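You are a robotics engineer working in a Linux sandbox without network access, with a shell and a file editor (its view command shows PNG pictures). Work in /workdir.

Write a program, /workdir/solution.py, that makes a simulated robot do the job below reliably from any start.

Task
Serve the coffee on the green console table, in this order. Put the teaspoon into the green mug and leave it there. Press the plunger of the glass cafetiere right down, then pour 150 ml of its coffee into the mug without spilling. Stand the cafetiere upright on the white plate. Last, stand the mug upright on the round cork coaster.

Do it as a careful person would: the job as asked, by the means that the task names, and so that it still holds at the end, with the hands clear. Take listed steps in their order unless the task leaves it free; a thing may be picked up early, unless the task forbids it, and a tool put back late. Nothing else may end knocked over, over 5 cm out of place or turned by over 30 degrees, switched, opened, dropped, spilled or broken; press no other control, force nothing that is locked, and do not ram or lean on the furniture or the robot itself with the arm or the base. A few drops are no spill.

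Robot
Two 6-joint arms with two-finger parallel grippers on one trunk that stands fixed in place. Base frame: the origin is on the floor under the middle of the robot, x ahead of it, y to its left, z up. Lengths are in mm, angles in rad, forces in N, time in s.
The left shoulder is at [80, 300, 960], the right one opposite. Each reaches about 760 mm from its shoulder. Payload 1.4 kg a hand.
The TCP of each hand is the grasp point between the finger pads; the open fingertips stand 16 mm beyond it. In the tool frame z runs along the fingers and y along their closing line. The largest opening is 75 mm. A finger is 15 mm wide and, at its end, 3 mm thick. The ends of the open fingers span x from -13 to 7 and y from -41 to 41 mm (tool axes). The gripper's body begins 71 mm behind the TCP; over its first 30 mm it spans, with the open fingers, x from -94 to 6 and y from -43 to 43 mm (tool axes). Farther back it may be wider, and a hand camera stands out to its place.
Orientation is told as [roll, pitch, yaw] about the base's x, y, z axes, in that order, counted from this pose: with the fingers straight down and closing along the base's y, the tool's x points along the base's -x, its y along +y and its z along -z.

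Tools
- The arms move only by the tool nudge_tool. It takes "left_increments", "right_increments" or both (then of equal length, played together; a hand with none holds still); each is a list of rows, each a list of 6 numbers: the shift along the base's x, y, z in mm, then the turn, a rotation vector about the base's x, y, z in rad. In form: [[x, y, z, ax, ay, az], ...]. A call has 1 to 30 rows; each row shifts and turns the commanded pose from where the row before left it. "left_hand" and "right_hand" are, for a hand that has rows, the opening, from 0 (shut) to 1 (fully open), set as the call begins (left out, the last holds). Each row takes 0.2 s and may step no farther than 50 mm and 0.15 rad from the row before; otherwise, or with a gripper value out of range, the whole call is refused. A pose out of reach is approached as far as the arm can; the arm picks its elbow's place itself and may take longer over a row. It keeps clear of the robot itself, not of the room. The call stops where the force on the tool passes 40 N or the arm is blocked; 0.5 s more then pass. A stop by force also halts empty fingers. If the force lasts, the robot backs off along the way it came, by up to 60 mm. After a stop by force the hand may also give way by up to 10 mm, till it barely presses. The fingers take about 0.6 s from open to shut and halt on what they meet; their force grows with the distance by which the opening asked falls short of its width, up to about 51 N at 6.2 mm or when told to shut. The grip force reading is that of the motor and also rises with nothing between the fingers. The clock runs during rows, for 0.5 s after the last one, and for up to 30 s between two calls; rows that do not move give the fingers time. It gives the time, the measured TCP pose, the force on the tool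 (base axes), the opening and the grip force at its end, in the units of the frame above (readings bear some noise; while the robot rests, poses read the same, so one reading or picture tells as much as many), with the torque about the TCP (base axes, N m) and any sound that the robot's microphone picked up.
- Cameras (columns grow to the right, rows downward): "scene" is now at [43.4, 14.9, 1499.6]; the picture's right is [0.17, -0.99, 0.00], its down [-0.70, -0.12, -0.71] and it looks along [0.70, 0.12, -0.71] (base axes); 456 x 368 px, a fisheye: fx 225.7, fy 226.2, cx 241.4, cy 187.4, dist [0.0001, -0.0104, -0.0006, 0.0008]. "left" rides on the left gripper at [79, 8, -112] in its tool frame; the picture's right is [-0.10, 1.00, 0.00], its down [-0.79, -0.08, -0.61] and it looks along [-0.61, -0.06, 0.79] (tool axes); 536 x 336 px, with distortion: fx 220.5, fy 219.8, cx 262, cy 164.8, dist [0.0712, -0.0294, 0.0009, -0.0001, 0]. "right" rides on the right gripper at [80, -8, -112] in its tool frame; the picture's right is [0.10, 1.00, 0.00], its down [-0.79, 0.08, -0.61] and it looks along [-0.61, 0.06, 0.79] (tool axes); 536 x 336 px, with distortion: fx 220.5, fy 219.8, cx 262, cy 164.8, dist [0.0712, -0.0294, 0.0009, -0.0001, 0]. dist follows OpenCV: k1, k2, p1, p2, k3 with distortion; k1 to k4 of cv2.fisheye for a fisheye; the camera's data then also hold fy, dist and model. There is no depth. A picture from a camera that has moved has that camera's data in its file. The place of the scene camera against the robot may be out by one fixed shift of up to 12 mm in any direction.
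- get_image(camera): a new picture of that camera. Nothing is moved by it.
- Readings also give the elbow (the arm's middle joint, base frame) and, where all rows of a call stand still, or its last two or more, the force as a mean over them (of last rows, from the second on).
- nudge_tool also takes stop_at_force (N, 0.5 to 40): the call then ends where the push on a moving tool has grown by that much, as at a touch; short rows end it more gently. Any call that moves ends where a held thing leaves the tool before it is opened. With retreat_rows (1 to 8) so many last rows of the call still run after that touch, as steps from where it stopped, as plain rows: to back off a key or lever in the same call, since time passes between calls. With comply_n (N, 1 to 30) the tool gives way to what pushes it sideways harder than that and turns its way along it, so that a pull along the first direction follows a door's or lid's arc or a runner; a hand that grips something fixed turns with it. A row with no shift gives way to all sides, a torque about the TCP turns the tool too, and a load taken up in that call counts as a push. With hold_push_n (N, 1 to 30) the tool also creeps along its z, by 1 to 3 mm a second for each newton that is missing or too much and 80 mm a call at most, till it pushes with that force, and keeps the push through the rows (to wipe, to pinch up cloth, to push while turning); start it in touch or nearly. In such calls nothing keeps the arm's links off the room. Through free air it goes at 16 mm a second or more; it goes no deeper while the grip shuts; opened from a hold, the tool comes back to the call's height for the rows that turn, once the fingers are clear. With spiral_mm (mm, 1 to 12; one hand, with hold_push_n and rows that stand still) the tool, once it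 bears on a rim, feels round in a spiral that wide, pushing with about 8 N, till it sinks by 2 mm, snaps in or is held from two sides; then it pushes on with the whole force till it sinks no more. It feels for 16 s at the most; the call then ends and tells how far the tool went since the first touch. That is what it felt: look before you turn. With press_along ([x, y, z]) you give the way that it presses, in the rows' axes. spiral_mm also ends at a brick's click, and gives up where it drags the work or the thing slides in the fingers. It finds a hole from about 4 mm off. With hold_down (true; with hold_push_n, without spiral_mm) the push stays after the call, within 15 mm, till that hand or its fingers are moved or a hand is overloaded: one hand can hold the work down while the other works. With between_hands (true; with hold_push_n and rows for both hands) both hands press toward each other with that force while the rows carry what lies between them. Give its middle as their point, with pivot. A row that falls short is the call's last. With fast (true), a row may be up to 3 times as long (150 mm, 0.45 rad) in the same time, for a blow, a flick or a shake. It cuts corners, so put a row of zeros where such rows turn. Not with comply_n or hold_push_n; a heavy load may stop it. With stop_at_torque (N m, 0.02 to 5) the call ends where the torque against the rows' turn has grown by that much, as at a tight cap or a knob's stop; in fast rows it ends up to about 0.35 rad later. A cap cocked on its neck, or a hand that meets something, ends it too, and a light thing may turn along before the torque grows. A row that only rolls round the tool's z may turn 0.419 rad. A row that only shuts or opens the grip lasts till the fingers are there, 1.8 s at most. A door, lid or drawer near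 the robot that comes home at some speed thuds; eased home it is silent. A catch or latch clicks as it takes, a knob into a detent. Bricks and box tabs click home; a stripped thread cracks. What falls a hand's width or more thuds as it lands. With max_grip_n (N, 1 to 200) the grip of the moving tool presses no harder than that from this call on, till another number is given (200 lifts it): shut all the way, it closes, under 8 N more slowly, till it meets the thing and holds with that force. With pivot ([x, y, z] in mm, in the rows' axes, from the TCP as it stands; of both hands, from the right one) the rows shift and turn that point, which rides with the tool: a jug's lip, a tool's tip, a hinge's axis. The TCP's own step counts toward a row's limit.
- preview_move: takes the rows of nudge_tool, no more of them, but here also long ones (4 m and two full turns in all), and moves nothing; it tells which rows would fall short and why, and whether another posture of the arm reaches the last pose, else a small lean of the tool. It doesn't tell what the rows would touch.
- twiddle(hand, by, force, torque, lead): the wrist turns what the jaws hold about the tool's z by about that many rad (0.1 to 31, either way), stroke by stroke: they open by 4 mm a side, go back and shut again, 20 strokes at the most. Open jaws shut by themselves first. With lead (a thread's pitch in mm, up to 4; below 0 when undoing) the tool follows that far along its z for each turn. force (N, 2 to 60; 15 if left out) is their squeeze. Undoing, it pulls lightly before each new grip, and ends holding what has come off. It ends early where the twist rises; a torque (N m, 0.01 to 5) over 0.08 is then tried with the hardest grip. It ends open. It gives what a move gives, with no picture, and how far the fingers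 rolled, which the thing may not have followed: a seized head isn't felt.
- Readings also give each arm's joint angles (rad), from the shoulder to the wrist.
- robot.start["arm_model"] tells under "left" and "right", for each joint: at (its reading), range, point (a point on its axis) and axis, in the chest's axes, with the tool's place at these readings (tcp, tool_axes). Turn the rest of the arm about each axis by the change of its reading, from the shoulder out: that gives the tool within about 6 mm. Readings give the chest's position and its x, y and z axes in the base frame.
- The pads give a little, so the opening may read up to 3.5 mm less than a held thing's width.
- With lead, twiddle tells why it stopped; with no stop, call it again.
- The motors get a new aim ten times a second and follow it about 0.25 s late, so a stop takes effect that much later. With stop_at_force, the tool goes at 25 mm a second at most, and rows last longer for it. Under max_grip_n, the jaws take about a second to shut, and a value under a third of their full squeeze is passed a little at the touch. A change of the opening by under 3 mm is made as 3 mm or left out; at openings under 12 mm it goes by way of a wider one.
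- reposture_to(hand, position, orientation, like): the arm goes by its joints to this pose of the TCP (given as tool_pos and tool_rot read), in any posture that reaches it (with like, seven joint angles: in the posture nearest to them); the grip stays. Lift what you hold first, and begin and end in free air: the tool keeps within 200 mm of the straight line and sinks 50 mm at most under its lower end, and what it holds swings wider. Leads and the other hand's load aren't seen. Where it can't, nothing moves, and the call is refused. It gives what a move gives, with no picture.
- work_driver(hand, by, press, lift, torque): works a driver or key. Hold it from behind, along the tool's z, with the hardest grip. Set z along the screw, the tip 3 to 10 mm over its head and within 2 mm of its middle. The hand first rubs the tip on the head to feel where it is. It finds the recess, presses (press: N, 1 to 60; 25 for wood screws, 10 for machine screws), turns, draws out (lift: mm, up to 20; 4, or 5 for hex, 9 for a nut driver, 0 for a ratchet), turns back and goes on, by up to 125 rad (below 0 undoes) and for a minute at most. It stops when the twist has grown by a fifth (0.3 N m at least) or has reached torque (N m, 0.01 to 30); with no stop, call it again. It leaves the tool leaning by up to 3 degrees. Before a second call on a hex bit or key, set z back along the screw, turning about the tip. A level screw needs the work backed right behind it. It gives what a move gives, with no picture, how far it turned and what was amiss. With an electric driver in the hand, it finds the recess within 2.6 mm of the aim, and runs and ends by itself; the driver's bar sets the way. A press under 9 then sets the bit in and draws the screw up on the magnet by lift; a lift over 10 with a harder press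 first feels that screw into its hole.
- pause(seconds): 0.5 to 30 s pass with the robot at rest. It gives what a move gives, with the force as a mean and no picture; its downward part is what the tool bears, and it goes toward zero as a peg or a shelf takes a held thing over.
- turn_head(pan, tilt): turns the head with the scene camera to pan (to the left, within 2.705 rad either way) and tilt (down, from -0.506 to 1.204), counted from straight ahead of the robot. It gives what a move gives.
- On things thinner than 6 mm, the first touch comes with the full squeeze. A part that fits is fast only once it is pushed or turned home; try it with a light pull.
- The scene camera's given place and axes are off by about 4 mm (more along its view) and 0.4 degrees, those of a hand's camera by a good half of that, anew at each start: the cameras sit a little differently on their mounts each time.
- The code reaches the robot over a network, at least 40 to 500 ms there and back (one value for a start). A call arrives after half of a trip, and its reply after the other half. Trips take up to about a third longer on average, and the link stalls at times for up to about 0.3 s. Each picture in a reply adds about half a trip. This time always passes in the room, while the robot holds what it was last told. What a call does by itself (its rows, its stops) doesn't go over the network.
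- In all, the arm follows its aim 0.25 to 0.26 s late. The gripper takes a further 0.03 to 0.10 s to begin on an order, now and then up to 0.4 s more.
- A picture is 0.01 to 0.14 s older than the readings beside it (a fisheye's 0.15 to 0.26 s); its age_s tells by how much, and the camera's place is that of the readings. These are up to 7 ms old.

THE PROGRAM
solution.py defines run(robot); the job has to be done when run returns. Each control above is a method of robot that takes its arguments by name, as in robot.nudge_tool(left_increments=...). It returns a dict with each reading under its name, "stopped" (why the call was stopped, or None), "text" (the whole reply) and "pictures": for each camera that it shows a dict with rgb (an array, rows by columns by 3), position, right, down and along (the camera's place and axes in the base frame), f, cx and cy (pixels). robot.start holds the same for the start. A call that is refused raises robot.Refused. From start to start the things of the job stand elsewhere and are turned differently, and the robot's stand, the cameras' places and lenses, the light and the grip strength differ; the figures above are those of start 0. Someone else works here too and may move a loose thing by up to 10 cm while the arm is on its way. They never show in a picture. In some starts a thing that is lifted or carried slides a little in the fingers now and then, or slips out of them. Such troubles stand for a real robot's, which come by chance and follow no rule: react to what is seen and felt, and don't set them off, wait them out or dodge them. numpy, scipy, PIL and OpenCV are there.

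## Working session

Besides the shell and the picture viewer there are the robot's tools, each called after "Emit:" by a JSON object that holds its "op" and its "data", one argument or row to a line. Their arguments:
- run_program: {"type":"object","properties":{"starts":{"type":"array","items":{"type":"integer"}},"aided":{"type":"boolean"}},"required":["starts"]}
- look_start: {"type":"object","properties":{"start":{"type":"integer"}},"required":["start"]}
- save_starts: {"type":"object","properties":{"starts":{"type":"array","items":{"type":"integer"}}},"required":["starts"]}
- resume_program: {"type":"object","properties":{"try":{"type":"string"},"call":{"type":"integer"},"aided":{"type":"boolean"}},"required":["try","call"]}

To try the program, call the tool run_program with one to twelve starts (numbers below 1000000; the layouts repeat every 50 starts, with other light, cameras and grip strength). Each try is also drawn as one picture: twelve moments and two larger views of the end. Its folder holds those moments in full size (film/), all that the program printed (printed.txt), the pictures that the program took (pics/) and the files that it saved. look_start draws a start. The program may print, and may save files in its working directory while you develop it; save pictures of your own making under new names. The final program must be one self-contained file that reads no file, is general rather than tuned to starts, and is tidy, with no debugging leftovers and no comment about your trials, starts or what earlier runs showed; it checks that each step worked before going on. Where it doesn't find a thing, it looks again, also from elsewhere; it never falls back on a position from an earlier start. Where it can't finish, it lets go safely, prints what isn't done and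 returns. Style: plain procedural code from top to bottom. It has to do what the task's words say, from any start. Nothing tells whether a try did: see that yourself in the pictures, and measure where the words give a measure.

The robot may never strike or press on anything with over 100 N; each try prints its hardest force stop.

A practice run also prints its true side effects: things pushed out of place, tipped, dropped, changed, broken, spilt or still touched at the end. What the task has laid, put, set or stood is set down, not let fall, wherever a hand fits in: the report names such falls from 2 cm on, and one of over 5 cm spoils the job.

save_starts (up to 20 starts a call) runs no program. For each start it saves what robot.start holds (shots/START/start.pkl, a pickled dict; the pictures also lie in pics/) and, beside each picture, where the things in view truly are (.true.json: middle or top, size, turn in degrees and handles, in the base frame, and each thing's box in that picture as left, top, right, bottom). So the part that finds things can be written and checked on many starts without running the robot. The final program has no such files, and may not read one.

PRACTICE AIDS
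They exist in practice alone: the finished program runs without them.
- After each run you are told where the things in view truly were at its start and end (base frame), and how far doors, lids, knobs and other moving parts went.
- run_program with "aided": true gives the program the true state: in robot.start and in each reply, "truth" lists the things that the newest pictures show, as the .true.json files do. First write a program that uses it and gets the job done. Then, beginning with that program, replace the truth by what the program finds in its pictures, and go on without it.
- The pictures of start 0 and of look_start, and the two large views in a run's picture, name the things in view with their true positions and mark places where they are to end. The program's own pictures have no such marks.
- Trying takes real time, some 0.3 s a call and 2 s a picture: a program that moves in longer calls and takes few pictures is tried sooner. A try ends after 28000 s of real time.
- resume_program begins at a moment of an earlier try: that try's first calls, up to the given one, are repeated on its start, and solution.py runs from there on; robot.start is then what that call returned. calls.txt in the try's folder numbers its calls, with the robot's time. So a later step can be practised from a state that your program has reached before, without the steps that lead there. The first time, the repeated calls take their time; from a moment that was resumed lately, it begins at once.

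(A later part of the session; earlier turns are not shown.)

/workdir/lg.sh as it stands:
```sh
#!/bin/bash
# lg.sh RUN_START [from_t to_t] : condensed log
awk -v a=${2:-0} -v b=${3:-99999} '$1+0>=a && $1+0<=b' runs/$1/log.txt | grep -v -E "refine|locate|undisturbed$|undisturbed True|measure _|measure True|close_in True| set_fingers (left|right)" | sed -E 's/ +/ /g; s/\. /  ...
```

```bash
cd /workdir && W=170 ./lg.sh 029_start43 0 400 | grep -v -E "SNAP" | head -120
```

```text
 1.7  l 5 <[291 298 1020] h0 p72 r-0> err [-1.2 -0.4 0.3] [-0.2 0.2 0] lag 4 F [-0.6,0.8,-2.8] gap 74.9 0.0 w0.0 
 3.4  r 5 <[293 -299 1020] h-0 p72 r-0> err [0.5 0 0.9] [0.1 -0 -0.3] lag 3 F [0.7,1.8,-2.1] gap 74.9 0.0 w0.0 
 3.4 pic 0 left
 3.4 pic 1 right
 3.4 travel left <[310 410 1100] h-25 p38 r0> gap=0
 7.9  l 14 <[310 410 1100] h-25 p38 r-0> err [-0.3 1.1 -0.4] [-0.2 0.5 -0.1] lag 2 F [0.8,-2.8,-0.6] gap 0.0 41.7 w0.0 
 7.9 travel right <[310 -410 1100] h25 p38 r-0> gap=0
 11.4  r 14 <[310 -410 1100] h25 p38 r0> err [-0.7 0.5 1.4] [-0.2 0.3 -0.1] lag 3 F [1.6,2.2,-2.7] gap 0.0 41.4 w0.0 
 13.0 pic 2 scene
 13.0 pic 3 left
 13.0 pic 4 right
 13.0 AT coaster [707.7 264.7 -2] mug [536.2 163.8 80.5] plate [525.8 -363.6 -2.1] pot [529.9 -94 -134] spoon [646.8 66.8 13] knob 327.0 lean None ml 0
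 13.0 spoon_into_mug
 13.0 pick_spoon left <[-91 1 16] h-7 p50 r-9>
 13.0 close_in left spoon <[-91 1 16] h-7 p50 r-9> _ 26.00
 13.0 travel left <[514 38 951] h6 p50 r-9> 26.00
 37.4  l 39 <[514 38 951] h6 p50 r-9> err [-1.1 0.7 1.2] [-0 -0.2 0.1] lag 8 F [2.4,-1.4,2.5] gap 26.0 0.0 w0.0 
 37.4 pic 5 scene
 37.4 pic 6 right
 37.4 pic 7 left
 40.5  l 3 <[557 48 944] h6 p50 r-9> err [-0.7 0.6 2] [-0.1 0 -0.2] lag 4 F [-8.3,4.4,-2.7] gap 26.0 0.0 w0.0 
 42.5  l 6 <[557 48 918] h6 p50 r-9> err [0.3 0.8 9.9] [-0.3 -0.5 0.4] lag 17 F [3.4,-4.3,8.5] gap 26.0 0.1 w0.0 
 44.0 -> set_fingers 7.00
 46.2  l 4 <[557 48 953] h6 p50 r-9> err [-0.4 0.3 3.3] [0 -0.2 -0.1] lag 0 F [0.4,0.3,0.5] gap 0.0 41.6 w0.0 stopped in row 4 (left hand): the held thing left the tool; 
 46.2 let_go left 26.00 [-0 -0 -40]
 47.2  l 1 <[557 48 956] h6 p49 r-9> err [-0 0 -0.1] [0 0 0] lag 0 F [0.2,-0.3,-0.3] gap 0.0 41.0 w0.0 
 48.7 -> set_fingers 26.00
 50.1  l 3 <[531 45 987] h6 p49 r-9> err [-0.6 0.4 -3.9] [0.2 0.6 0] lag 5 F [5.7,-3.8,1.8] gap 26.0 0.1 w0.0 
 50.1 -> pick_spoon False
 50.1 -> spoon_into_mug False
 50.1 travel left <[310 410 1100] h-25 p38 r0> gap=0
 59.5  l 39 <[310 410 1100] h-25 p38 r-0> err [-1.5 -1 -1.8] [-0.2 0.4 0.3] lag 2 F [2.4,-0.8,0.4] gap 0.0 42.0 w0.0 
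 59.5 pic 8 scene
 59.5 pic 9 left
 59.5 pic 10 right
 59.5 AT coaster [707.4 265 -2] mug [567.7 243.1 79.2] plate [526 -364.2 -2.2] pot [530 -94.5 -133.9] spoon [642.7 61.9 11.8] knob 327.0 lean None ml 0
 59.5 spoon_into_mug
 59.5 pick_spoon left <[-91 1 16] h-7 p50 r-9>
 59.5 close_in left spoon <[-91 1 16] h-7 p50 r-9> _ 26.00
 59.5 travel left <[509 36 951] h5 p50 r-9> 26.00
 75.5  l 32 <[509 36 951] h5 p50 r-9> err [1 -0.1 0.9] [-0.3 -0.2 -0.1] lag 3 F [-5.9,3.7,-0.9] gap 26.0 0.0 w0.0 
 75.5 pic 11 scene
 75.5 pic 12 right
 75.5 pic 13 left
 78.6  l 4 <[554 45 944] h4 p50 r-9> err [-0.4 1.5 1] [-0.2 -0.2 0.2] lag 3 F [-7.5,3.5,-1.8] gap 26.0 0.0 w0.0 
 80.6  l 6 <[554 45 918] h4 p50 r-9> err [-0.8 -0.8 9.2] [0.1 -0.3 -0.5] lag 16 F [3.4,-2.8,7.5] gap 26.0 0.5 w0.0 
 82.1 -> set_fingers 1.60
 83.7  l 4 <[554 45 953] h4 p50 r-9> err [-0.9 1.7 -1.2] [-0 0.7 0.1] lag 2 F [-11.2,6.3,-3.6] gap 1.3 54.2 w0.0 
 83.7 -> pick_spoon True
 83.7 travel left <[493 287 958] h53 p50 r-9>
 87.9  l 19 <[493 287 958] h53 p50 r-9> err [10.9 -1.1 50.5] [-0.1 0.6 0] lag 0 F [0.0,0.4,0.3] gap 1.3 54.3 w0.0 stopped in row 17 (left hand): the force on the tool pas
 87.9 -> travel stopped in row 17 (left hand): the force on the tool passed its limit at 40 N (the readings are from after the stop); the commanded pose is now the measur
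 90.8  l 11 <[493 287 925] h53 p50 r-9> err [56 -28.6 68.9] [-5.3 -19.2 -0.9] lag 98 F [0.7,-4.4,11.4] gap 1.3 53.7 w0.0 
 90.8 let_go left 26.00 [-0 -0 -50]
 91.7  l 1 <[493 287 925] h53 p50 r-9> err [56.7 -28.9 67.9] [-5.7 -19.2 -0.9] lag 102 F [0.2,-4.7,10.7] gap 1.3 53.9 w0.0 
 93.7 -> set_fingers 26.30
 95.2  l 4 <[474 261 963] h53 p50 r-9> err [-1.1 0.9 -1.1] [-0.2 0.5 -0.1] lag 8 F [4.3,0.1,-2.3] gap 26.3 0.0 w0.0 
 95.2 -> spoon_into_mug False
 95.2 travel left <[310 410 1100] h-25 p38 r0> gap=0
 102.0  l 30 <[310 410 1100] h-25 p38 r-0> err [-1.1 -0.3 -0.8] [-0.1 0.4 0.1] lag 3 F [0.7,0.2,0.1] gap 0.0 39.0 w0.0 
 102.0 pic 14 scene
 102.0 pic 15 left
 102.0 pic 16 right
 102.0 AT coaster [706.8 263.2 4] mug [505.7 336.6 9.6] plate [526 -364.9 -2.3] pot [530.3 -95.1 -133.9] spoon [589 306.7 94.1] knob 327.0 lean None ml 0
 102.0 spoon_into_mug
 102.0 pick_spoon left <[-71 6 15] h-67 p64 r111>
 102.0 close_in left spoon <[-71 6 15] h-67 p64 r111> _ 26.00
 102.0 travel left <[570 258 978] h28 p64 r111> 26.00
 117.9  l 34 <[570 258 978] h28 p64 r111> err [-0.2 -0 2.1] [-0.3 -0.3 0.1] lag 5 F [-9.5,2.0,-2.5] gap 26.0 0.2 w0.0 
 117.9 pic 17 scene
 117.9 pic 18 right
 117.9 pic 19 left
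 121.0  l 4 <[587 235 943] h26 p64 r111> err [0 -0.5 2.5] [-0.1 -0.4 0.3] lag 4 F [-8.3,3.8,-2.8] gap 26.0 0.0 w0.0 
 121.9  l 1 <[587 235 943] h26 p64 r111> err [-0.4 -1.1 1.1] [-0.1 0.1 -0.1] lag 5 F [-10.3,4.9,-2.5] gap 26.0 0.0 w0.0 
 123.9  l 6 <[587 235 917] h26 p64 r111> err [-0.9 1.3 14.2] [1 -1 0.1] lag 14 F [5.4,-2.5,6.3] gap 26.0 0.0 w0.0 
 125.4 -> set_fingers 0.00
 127.0  l 4 <[587 235 952] h26 p64 r111> err [-0.7 -0.7 1.1] [-0 0 -0.1] lag 5 F [-7.4,1.7,-2.2] gap 0.0 41.7 w0.0 
 127.0 let_go left 26.00 [-0 -0 -40]
 127.9  l 1 <[587 235 952] h26 p64 r111> err [3.9 -1.3 1.7] [-0.3 -0.8 0] lag 5 F [3.6,-1.9,1.8] gap 0.0 41.5 w0.0 
 129.4 -> set_fingers 26.00
 130.8  l 3 <[571 228 988] h26 p64 r111> err [0.7 -0.6 -4.3] [0 0.4 -0.1] lag 10 F [6.8,-2.0,1.6] gap 26.0 0.1 w0.0 
 130.8 -> pick_spoon False
 130.8 -> spoon_into_mug False
 130.8 travel left <[310 410 1100] h-25 p38 r0> gap=0
 139.8  l 37 <[310 410 1100] h-25 p38 r-0> err [-0.2 0.1 0.3] [0.1 0 0.4] lag 1 F [1.9,-1.6,-0.4] gap 0.0 41.0 w0.0 
 139.8 pic 20 scene
 139.8 pic 21 left
 139.8 pic 22 right
 139.8 AT coaster [706.9 264.6 4] mug [505.3 336.4 9.5] plate [525.6 -365.1 -2.4] pot [530 -95.3 -134.1] spoon [574.4 303.2 127.5] knob 327.0 lean None ml 0
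 139.8 spoon_into_mug
 139.8 -> spoon_into_mug False
 139.8 pic 23 scene
 139.8 pic 24 left
 139.8 pic 25 right
 139.8 AT coaster [707 264.4 4] mug [505.7 336.5 9.5] plate [525.5 -365.2 -2.5] pot [530.2 -95.4 -134.2] spoon [574.4 303.7 127.2] knob 327.0 lean None ml 0
 139.8 spoon_into_mug
 139.8 -> spoon_into_mug False
 139.8 pic 26 scene
 139.8 pic 27 left
 139.8 pic 28 right
 139.8 AT coaster [707 264.2 4.1] mug [506.1 336.7 9.4] plate [525.4 -365.2 -2.6] pot [530.3 -95.4 -134.2] spoon [574.4 303.9 127.2] knob 327.0 lean None ml 0
 139.8 spoon_into_mug
 139.8 -> spoon_into_mug False
 139.8 pic 29 scene
 139.8 pic 30 left
 139.8 pic 31 right
 139.8 AT coaster [707.1 264 4.1] mug [506.3 336.8 9.3] plate [525.3 -365.2 -2.7] pot [530.4 -95.3 -134.3] spoon [574.7 304 127] knob 327.0 lean None ml 0
 139.8 spoon_into_mug
 139.8 -> spoon_into_mug False
 139.8 pic 32 scene
 139.8 pic 33 left
 139.8 pic 34 right
 139.8 AT coaster [707.1 263.8 4.1] mug [506.5 336.9 9.3] plate [525.3 -365.2 -2.8] pot [530.5 -95.3 -134.2] spoon [574.8 304 127.1] knob 327.0 lean None ml 0
 139.8 spoon_into_mug
 139.8 -> spoon_into_mug False
 139.8 AT coaster [707.1 263.8 4.1] mug [506.5 336.9 9.3] plate [525.3 -365.2 -2.8] pot [530.5 -95.3 -134.2] spoon [574.8 304 127.1] knob 327.0 lean None ml 0
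```

View /workdir/runs/029_start43/film.png

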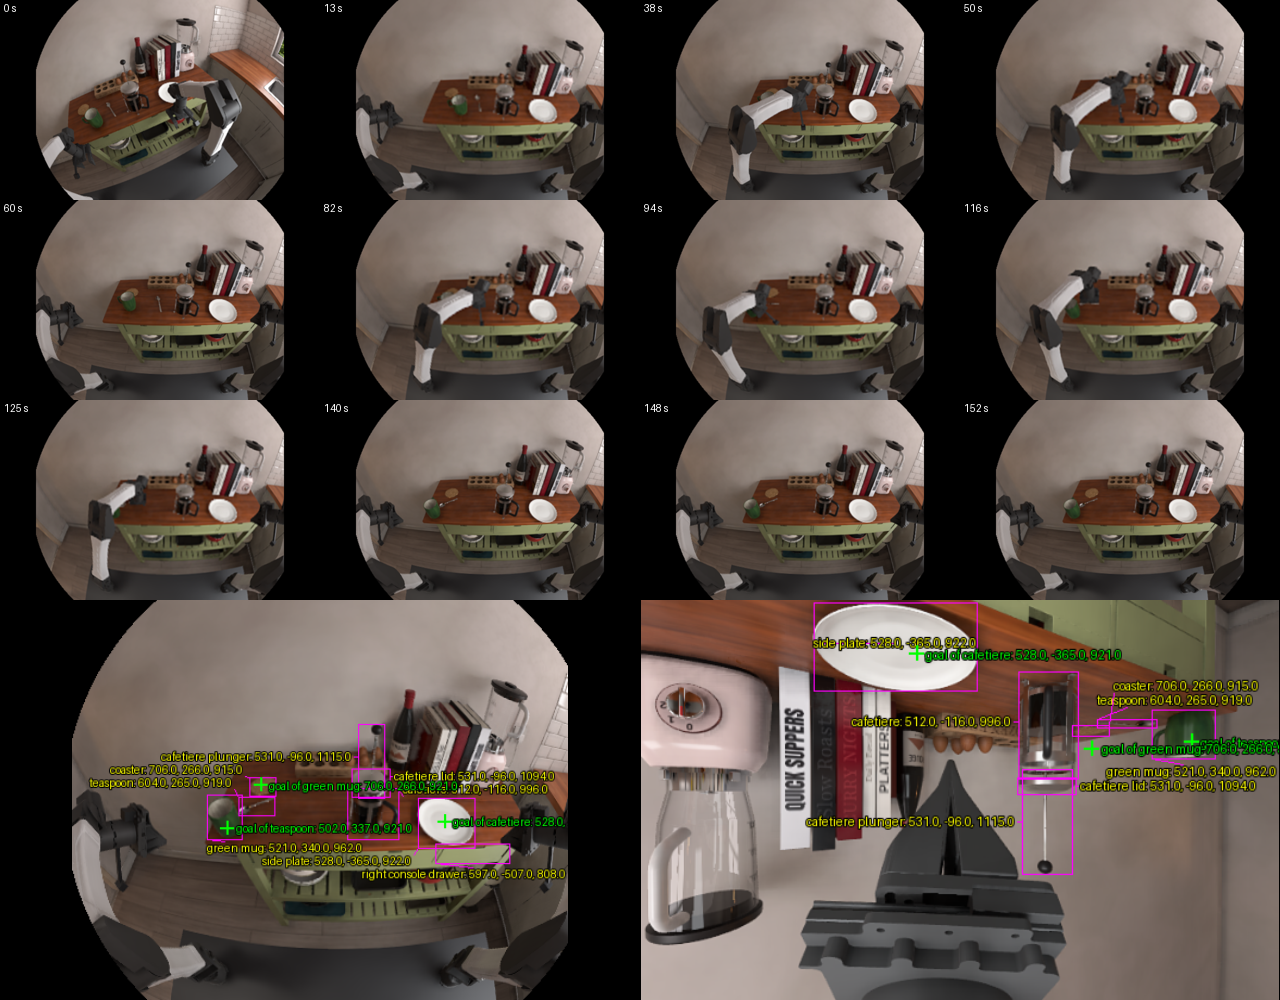

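```bash
cd /workdir && W=190 ./lg.sh 029_start0 225 450 | grep -v -E "SNAP|pic [0-9]|part mug|  r 4 " | cut -c1-200 | head -130
```

```text
 226.4  r 18 <[310 -410 1100] h25 p38 r0> err [-0.5 -1.3 -1.3] [-0 0.3 -0.2] lag 4 F [0.8,-3.2,1.6] gap 0.0 27.9 w0.0 
 226.4 AT coaster [466.4 287.8 2.1] mug [500.4 78 15.2] plate [497.2 -311.1 3.2] pot [493.2 -325.7 -43.7] knob 209.0 lean 27 ml 162
 226.4 pot_onto_plate
 226.4 -> pot_onto_plate True
 226.4 AT coaster [466.4 288 2.1] mug [500.4 77.9 15.5] plate [497.5 -311.2 3.1] pot [493.3 -325.6 -44.5] knob 209.0 lean 27 ml 162
 226.4 pot_onto_plate
 226.4 -> pot_onto_plate True
 226.4 mug_onto_coaster
 226.4 lift_mug <[-27 -30 92] h-42 p48 r0>
 226.4 close_in left mug <[-27 -30 92] h-42 p48 r0> _ 36.00
 226.4 travel left <[453 56 1077] h-27 p48 r-0> 36.00
 244.0  l 41 <[453 56 1077] h-27 p48 r0> err [-1.2 -0.2 -4.8] [0.4 0.7 -0.4] lag 6 F [4.6,-3.9,3.0] gap 36.0 0.0 w0.0 
 246.6  l 4 <[467 50 1023] h-27 p48 r-0> err [-0.5 1.6 -1.5] [0.2 0.2 -0.1] lag 5 F [1.8,-2.1,2.8] gap 36.0 0.0 w0.0 
 247.8  l 3 <[482 43 1004] h-27 p48 r-0> err [-1.5 -0.1 -0.3] [-0.1 0.3 -0] lag 6 F [-4.2,3.1,-1.7] gap 36.0 0.1 w0.0 
 249.3 -> set_fingers 6.50
 250.9  l 5 <[482 43 1024] h-20 p47 r9> err [10.3 -0 15.7] [-0.3 -3.5 0.1] lag 0 F [-0.6,0.8,-1.9] gap 0.0 39.0 w5.0 stopped in row 5 (left hand): the held thing left the tool; the commanded
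 250.9 let_go left 36.00 [-15 0 -65]
 251.7  l 1 <[492 43 1040] h-19 p44 r10> err [-0.6 1.2 -1.1] [0.1 0.2 0.1] lag 2 F [-0.1,-0.1,1.0] gap 0.0 38.9 w0.0 
 253.3 -> set_fingers 36.00
 254.9  l 5 <[457 52 1095] h-19 p44 r10> err [0.8 -0.2 -2.4] [0.1 0.5 -0.1] lag 9 F [-0.4,1.1,-2.8] gap 36.0 0.1 w0.0 
 254.9 -> lift_mug False
 254.9 -> mug_onto_coaster False
 254.9 travel left <[310 410 1100] h-25 p38 r0> gap=0
 261.1  l 28 <[310 410 1100] h-25 p38 r-0> err [-0.3 -0.9 -0.3] [0.3 0.3 0.2] lag 3 F [1.5,-1.0,0.9] gap 0.0 39.4 w0.0 
 261.1 AT coaster [464.9 288.3 2.2] mug [492.2 76.6 18.2] plate [496.3 -310.9 3] pot [493 -324.9 -44.8] knob 209.0 lean 27 ml 162
 261.1 pot_onto_plate
 261.1 -> pot_onto_plate True
 261.1 mug_onto_coaster
 261.1 lift_mug <[-29 -28 92] h-46 p48 r-0>
 261.1 close_in left mug <[-29 -28 92] h-46 p48 r-0> _ 36.00
 261.1 travel left <[445 55 1077] h-27 p48 r-0> 36.00
 279.2  l 40 <[445 55 1077] h-27 p48 r-0> err [-1.4 0 -2] [0.1 0.3 0.3] lag 3 F [5.1,-2.4,3.3] gap 36.0 0.1 w0.0 
 281.8  l 4 <[459 49 1023] h-27 p48 r-0> err [-1.2 0.2 -0.7] [-0.1 0.2 0] lag 6 F [1.1,-1.9,2.7] gap 36.0 0.1 w0.0 
 283.0  l 3 <[474 41 1004] h-27 p48 r-0> err [-1.6 0.5 0.2] [0.1 0.3 0.1] lag 6 F [-3.7,2.8,-1.2] gap 36.0 0.1 w0.0 
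 284.6 -> set_fingers 6.10
 286.2  l 5 <[474 41 1024] h-21 p47 r9> err [-2.2 0.4 -0.4] [0.1 0.2 -0.4] lag 34 F [-3.6,3.0,-7.0] gap 6.1 51.5 w5.0 
 286.2 -> lift_mug True
 289.5  l 13 <[446 253 1024] h-21 p47 r9> err [-2.3 0.8 -3.1] [0.3 0.7 0.1] lag 33 F [2.5,-1.7,-3.5] gap 6.1 51.4 w5.0 
 290.3  l 1 <[446 253 1024] h-21 p47 r9> err [-1.4 -0.4 -2.2] [-0.1 0.4 -0.2] lag 46 F [2.2,0.3,-5.7] gap 6.1 50.9 w5.0 
 290.3 has_moved coaster
 290.3 -> has_moved False
 290.3 set_down left <[-29 -28 92] h-46 p48 r-0> [465 288.4 0.3]
 293.1  l 8 <[446 253 1010] h-28 p48 r0> err [-1.6 4.3 -0.4] [0.5 0.4 0.9] lag 5 F [-3.1,-0.4,-1.4] gap 6.1 50.9 w0.0 
 293.1 let_go left 36.00 [-15 0 -65]
 293.8  l 1 <[446 253 1010] h-28 p48 r0> err [-1.4 3.6 -0.1] [0.5 0.3 0.7] lag 9 F [-2.8,0.9,-0.4] gap 6.1 50.8 w0.0 
 295.2 -> set_fingers 36.10
 296.8  l 5 <[418 268 1068] h-28 p48 r0> err [-0.8 0 -0.1] [-0.2 0.1 -0.1] lag 5 F [-0.9,-2.0,-3.7] gap 36.1 0.0 w0.0 
 296.8 -> mug_onto_coaster False
 296.8 travel left <[310 410 1100] h-25 p38 r0> gap=0
 299.6  l 11 <[310 410 1100] h-25 p38 r-0> err [-2.3 -1.4 -4.1] [-0.4 0.8 0.4] lag 3 F [2.0,1.6,0.9] gap 0.0 37.0 w0.0 
 299.6 AT coaster [760.3 -106.8 -2] mug [466.2 292.7 13.5] plate [496 -312 2.9] pot [493.7 -325.7 -45.2] knob 209.0 lean 27 ml 162
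 299.6 pot_onto_plate
 299.6 -> pot_onto_plate True
 299.6 mug_onto_coaster
 299.6 lift_mug <[-10 -39 92] h-15 p48 r0>
 299.6 close_in left mug <[-10 -39 92] h-15 p48 r0> _ 36.00
 299.6 travel left <[433 253 1077] h-1 p48 r-0> 36.00
 313.7  l 18 <[433 253 1077] h-1 p48 r0> err [-0.6 -0.7 1.5] [0.1 -0.2 0.1] lag 5 F [-2.8,1.5,-3.5] gap 36.0 0.1 w0.0 
 316.2  l 4 <[448 253 1023] h-1 p48 r-0> err [-1.3 0.7 -1] [0.1 0.3 -0.1] lag 5 F [0.5,-0.4,2.7] gap 36.0 0.1 w0.0 
 317.4  l 3 <[465 252 1004] h-1 p48 r-0> err [-1.2 0.7 -1.2] [-0.4 0.1 -0.2] lag 5 F [0.1,-1.8,2.7] gap 36.0 0.1 w0.0 
 319.0 -> set_fingers 6.80
 320.6  l 5 <[465 252 1024] h5 p47 r9> err [-1.7 0.8 -2] [0.1 0.6 -0.2] lag 32 F [-0.7,0.0,-7.6] gap 6.8 51.4 w5.0 
 320.6 -> lift_mug True
 324.0  l 13 <[759 -147 1024] h5 p47 r9> err [-181.5 174.5 -57.5] [9.1 -3.6 2.7] lag 69 F [-0.2,-0.2,14.2] gap 6.9 50.9 w5.0 
 324.8  l 1 <[759 -147 1024] h5 p47 r9> err [-182.7 166 -62.4] [9.1 -3.9 2.7] lag 95 F [-3.5,2.5,14.8] gap 7.6 50.7 w3.5 
 325.7  l 1 <[759 -147 1024] h5 p47 r9> err [-175.3 161 -42] [5.8 -7.3 3.7] lag 130 F [-6.6,4.6,21.5] gap 7.9 50.9 w2.0 
 326.5  l 1 <[759 -147 1024] h5 p47 r9> err [-173.9 157.8 -45.8] [4.8 -7.6 4.3] lag 154 F [-9.3,3.0,25.8] gap 8.7 51.3 w0.5 
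 326.5 has_moved coaster
 326.5 -> has_moved True
 328.4  l 13 <[813 -32 1024] h8 p47 r9> err [-225.8 58.7 -27.4] [6.6 -8.7 2.2] lag 167 F [5.9,-5.1,0.7] gap 6.8 50.8 w0.5 
 329.4  l 1 <[813 -32 1024] h8 p47 r9> err [-220.4 61.1 -0.1] [0.5 -12.1 1.7] lag 222 F [-9.1,5.9,3.6] gap 6.6 50.6 w-1.0 
 330.2  l 1 <[813 -32 1024] h8 p47 r9> err [-221.4 65.5 4.6] [-1.5 -12.2 0.6] lag 250 F [0.3,-5.5,13.9] gap 6.6 51.3 w-1.0 
 331.0  l 1 <[813 -32 1024] h8 p47 r9> err [-226.7 76.7 -18.3] [-2.3 -7.5 -0.7] lag 249 F [0.8,-6.0,14.6] gap 6.6 51.3 w-1.0 
 331.0 has_moved coaster
 331.0 -> has_moved False
 331.0 set_down left <[-10 -39 92] h-15 p48 r0> [811.6 8.1 0.3]
 333.8  l 8 <[813 -32 1010] h2 p48 r-0> err [-225.1 82.4 -13.7] [1.4 -4.8 1.3] lag 230 F [-2.2,-3.1,13.3] gap 6.6 50.9 w-0.0 
 333.8 let_go left 36.00 [-15 0 -65]
 334.6  l 1 <[813 -32 1010] h2 p48 r-0> err [-225.3 82.6 -14.1] [1.2 -4.8 1.1] lag 239 F [-6.7,-0.3,12.0] gap 6.8 51.3 w0.0 
 336.0 -> set_fingers 35.70
 337.6  l 5 <[781 -33 1068] h2 p48 r-0> err [-214.9 97.7 -93.1] [7.1 4.3 2.5] lag 164 F [-4.0,3.9,-2.6] gap 35.7 0.3 w0.0 
 337.6 -> mug_onto_coaster False
 337.6 travel left <[310 410 1100] h-25 p38 r0> gap=0
 342.2  l 42 <[310 410 1100] h-25 p38 r-0> err [116.4 -321.6 -100.3] [5 -3.9 23.1] lag 339 F [2.2,-1.3,-6.8] gap 6.5 50.7 w0.0 
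 342.2 travel left <[320 270 1170] h-12 p40 r0>
 353.0  l 17 <[320 270 1170] h-12 p40 r-0> err [184.4 -345.7 -207.7] [11.6 -10.5 23.5] lag 439 F [2.6,-3.1,0.4] gap 6.1 51.2 w0.0 
 353.0 travel right <[320 -270 1170] h12 p40 r-0>
 356.2  r 13 <[320 -270 1170] h12 p40 r0> err [2.8 -2 2.5] [-0.7 -0.7 0.4] lag 5 F [-1.3,-1.6,-4.0] gap 0.0 27.4 w0.0 
 357.5 travel left <[310 410 1100] h-25 p38 r0> gap=0
 373.0  l 51 <[310 410 1100] h-25 p38 r-0> err [-30.2 -344.4 -84.4] [-17 -21.3 18.2] lag 336 F [2.0,-3.6,-5.3] gap 6.1 50.9 w0.0 
 373.0 travel right <[310 -410 1100] h25 p38 r-0> gap=0
 376.2  r 13 <[310 -410 1100] h25 p38 r0> err [1.9 -2.2 -2.4] [0.1 0.1 -0] lag 5 F [0.3,1.4,0.1] gap 0.0 27.7 w0.0 
 377.6 travel left <[310 410 1100] h-25 p38 r0> gap=0
 389.3  l 35 <[310 410 1100] h-25 p38 r-0> err [-47.8 -480.8 -120.9] [-19.9 -35.9 27.8] lag 483 F [7.0,-7.2,1.4] gap 6.1 50.8 w0.0 
 389.3 AT coaster [761.1 -107 -2] plate [495 -312.3 2.7] pot [493.6 -325 -46.5] knob 209.0 lean 27 ml 162
 389.3 travel left <[310 410 1100] h-25 p38 r0> gap=0
 392.8  l 43 <[310 410 1100] h-25 p38 r-0> err [-121 -350.7 -102.8] [-27.9 -9.9 34.7] lag 358 F [0.3,-0.9,-8.4] gap 5.5 51.3 w0.0 
 394.1 travel left <[320 270 1170] h-12 p40 r0>
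 405.7  l 28 <[320 270 1170] h-12 p40 r-0> err [-127.4 -180.8 -111.2] [-30.3 -20.3 7.3] lag 231 F [2.5,-1.6,-3.0] gap 5.5 51.1 w0.0 
 405.7 travel right <[320 -270 1170] h12 p40 r-0>
 408.9  r 13 <[320 -270 1170] h12 p40 r0> err [2.4 -2.3 1.5] [-0.5 -0.5 0.7] lag 6 F [-0.7,-1.5,-5.3] gap 0.0 27.3 w0.0 
 410.2 travel left <[310 410 1100] h-25 p38 r0> gap=0
 422.6  l 41 <[310 410 1100] h-25 p38 r-0> err [-110.4 -261.7 -23.4] [-48 -25.5 21.1] lag 271 F [-0.2,-1.7,-1.9] gap 5.5 51.5 w0.0 
 422.6 travel right <[310 -410 1100] h25 p38 r-0> gap=0
 425.8  r 13 <[310 -410 1100] h25 p38 r0> err [2.5 -2.4 -1.4] [-0.2 -0.2 0.2] lag 6 F [1.2,-0.1,1.8] gap 0.0 27.7 w0.0 
 427.2 travel left <[310 410 1100] h-25 p38 r0> gap=0
 435.4  l 53 <[310 410 1100] h-25 p38 r-0> err [-110.9 -266.1 -67.9] [-18.2 -34.8 13.1] lag 0 F [1.2,-7.6,6.2] gap 5.4 50.8 w0.0 stopped in row 2 (left hand): the arm was blocked; the comman
 435.4 -> travel stopped in row 2 (left hand): the arm was blocked; the commanded pose is now the measured one
 435.4 AT coaster [761.4 -106.8 -2] plate [494.6 -312.2 2.4] pot [493.3 -325.1 -46.5] knob 209.0 lean 27 ml 162
 435.4 travel left <[310 410 1100] h-25 p38 r0> gap=0
 447.1  l 52 <[310 410 1100] h-25 p38 r-0> err [-10 -2.6 -17.3] [-4.7 5.7 1.7] lag 20 F [-1.0,-4.6,-10.7] gap 5.0 51.7 w0.0 
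 447.1 AT coaster [761.4 -106.8 -2] plate [494.6 -312.2 2.4] pot [493.3 -325.1 -46.5] knob 209.0 lean 27 ml 162
```

```bash
cd /workdir; ls; wc -l src/*.py
```

```text
__pycache__
build.sh
common.py
cs.py
dv.py
e1.py
ed.py
elib.py
err1.py
err2.py
fr.py
kin0.py
kp.py
lg.sh
lib0.py
mont.py
ov.py
pics
rp.py
runs
shots
sim1.py
sol_023.py
solution.py
src
src_024
srch.py
start0
t.py
t10.py
t11.py
t2.py
t3.py
t4.py
t5.py
t6.py
t7.py
t8.py
t9.py
tab.py
uw.py
v
vis0.py
vw.py
   21 src/collect.py
   88 src/dev.py
  169 src/p1.py
  374 src/p2.py
  179 src/p3.py
  379 src/p4.py
  284 src/p5.py
  208 src/p6.py
   48 src/p9.py
    3 src/x0.py
   15 src/x1.py
   31 src/x2.py
 1799 total
```

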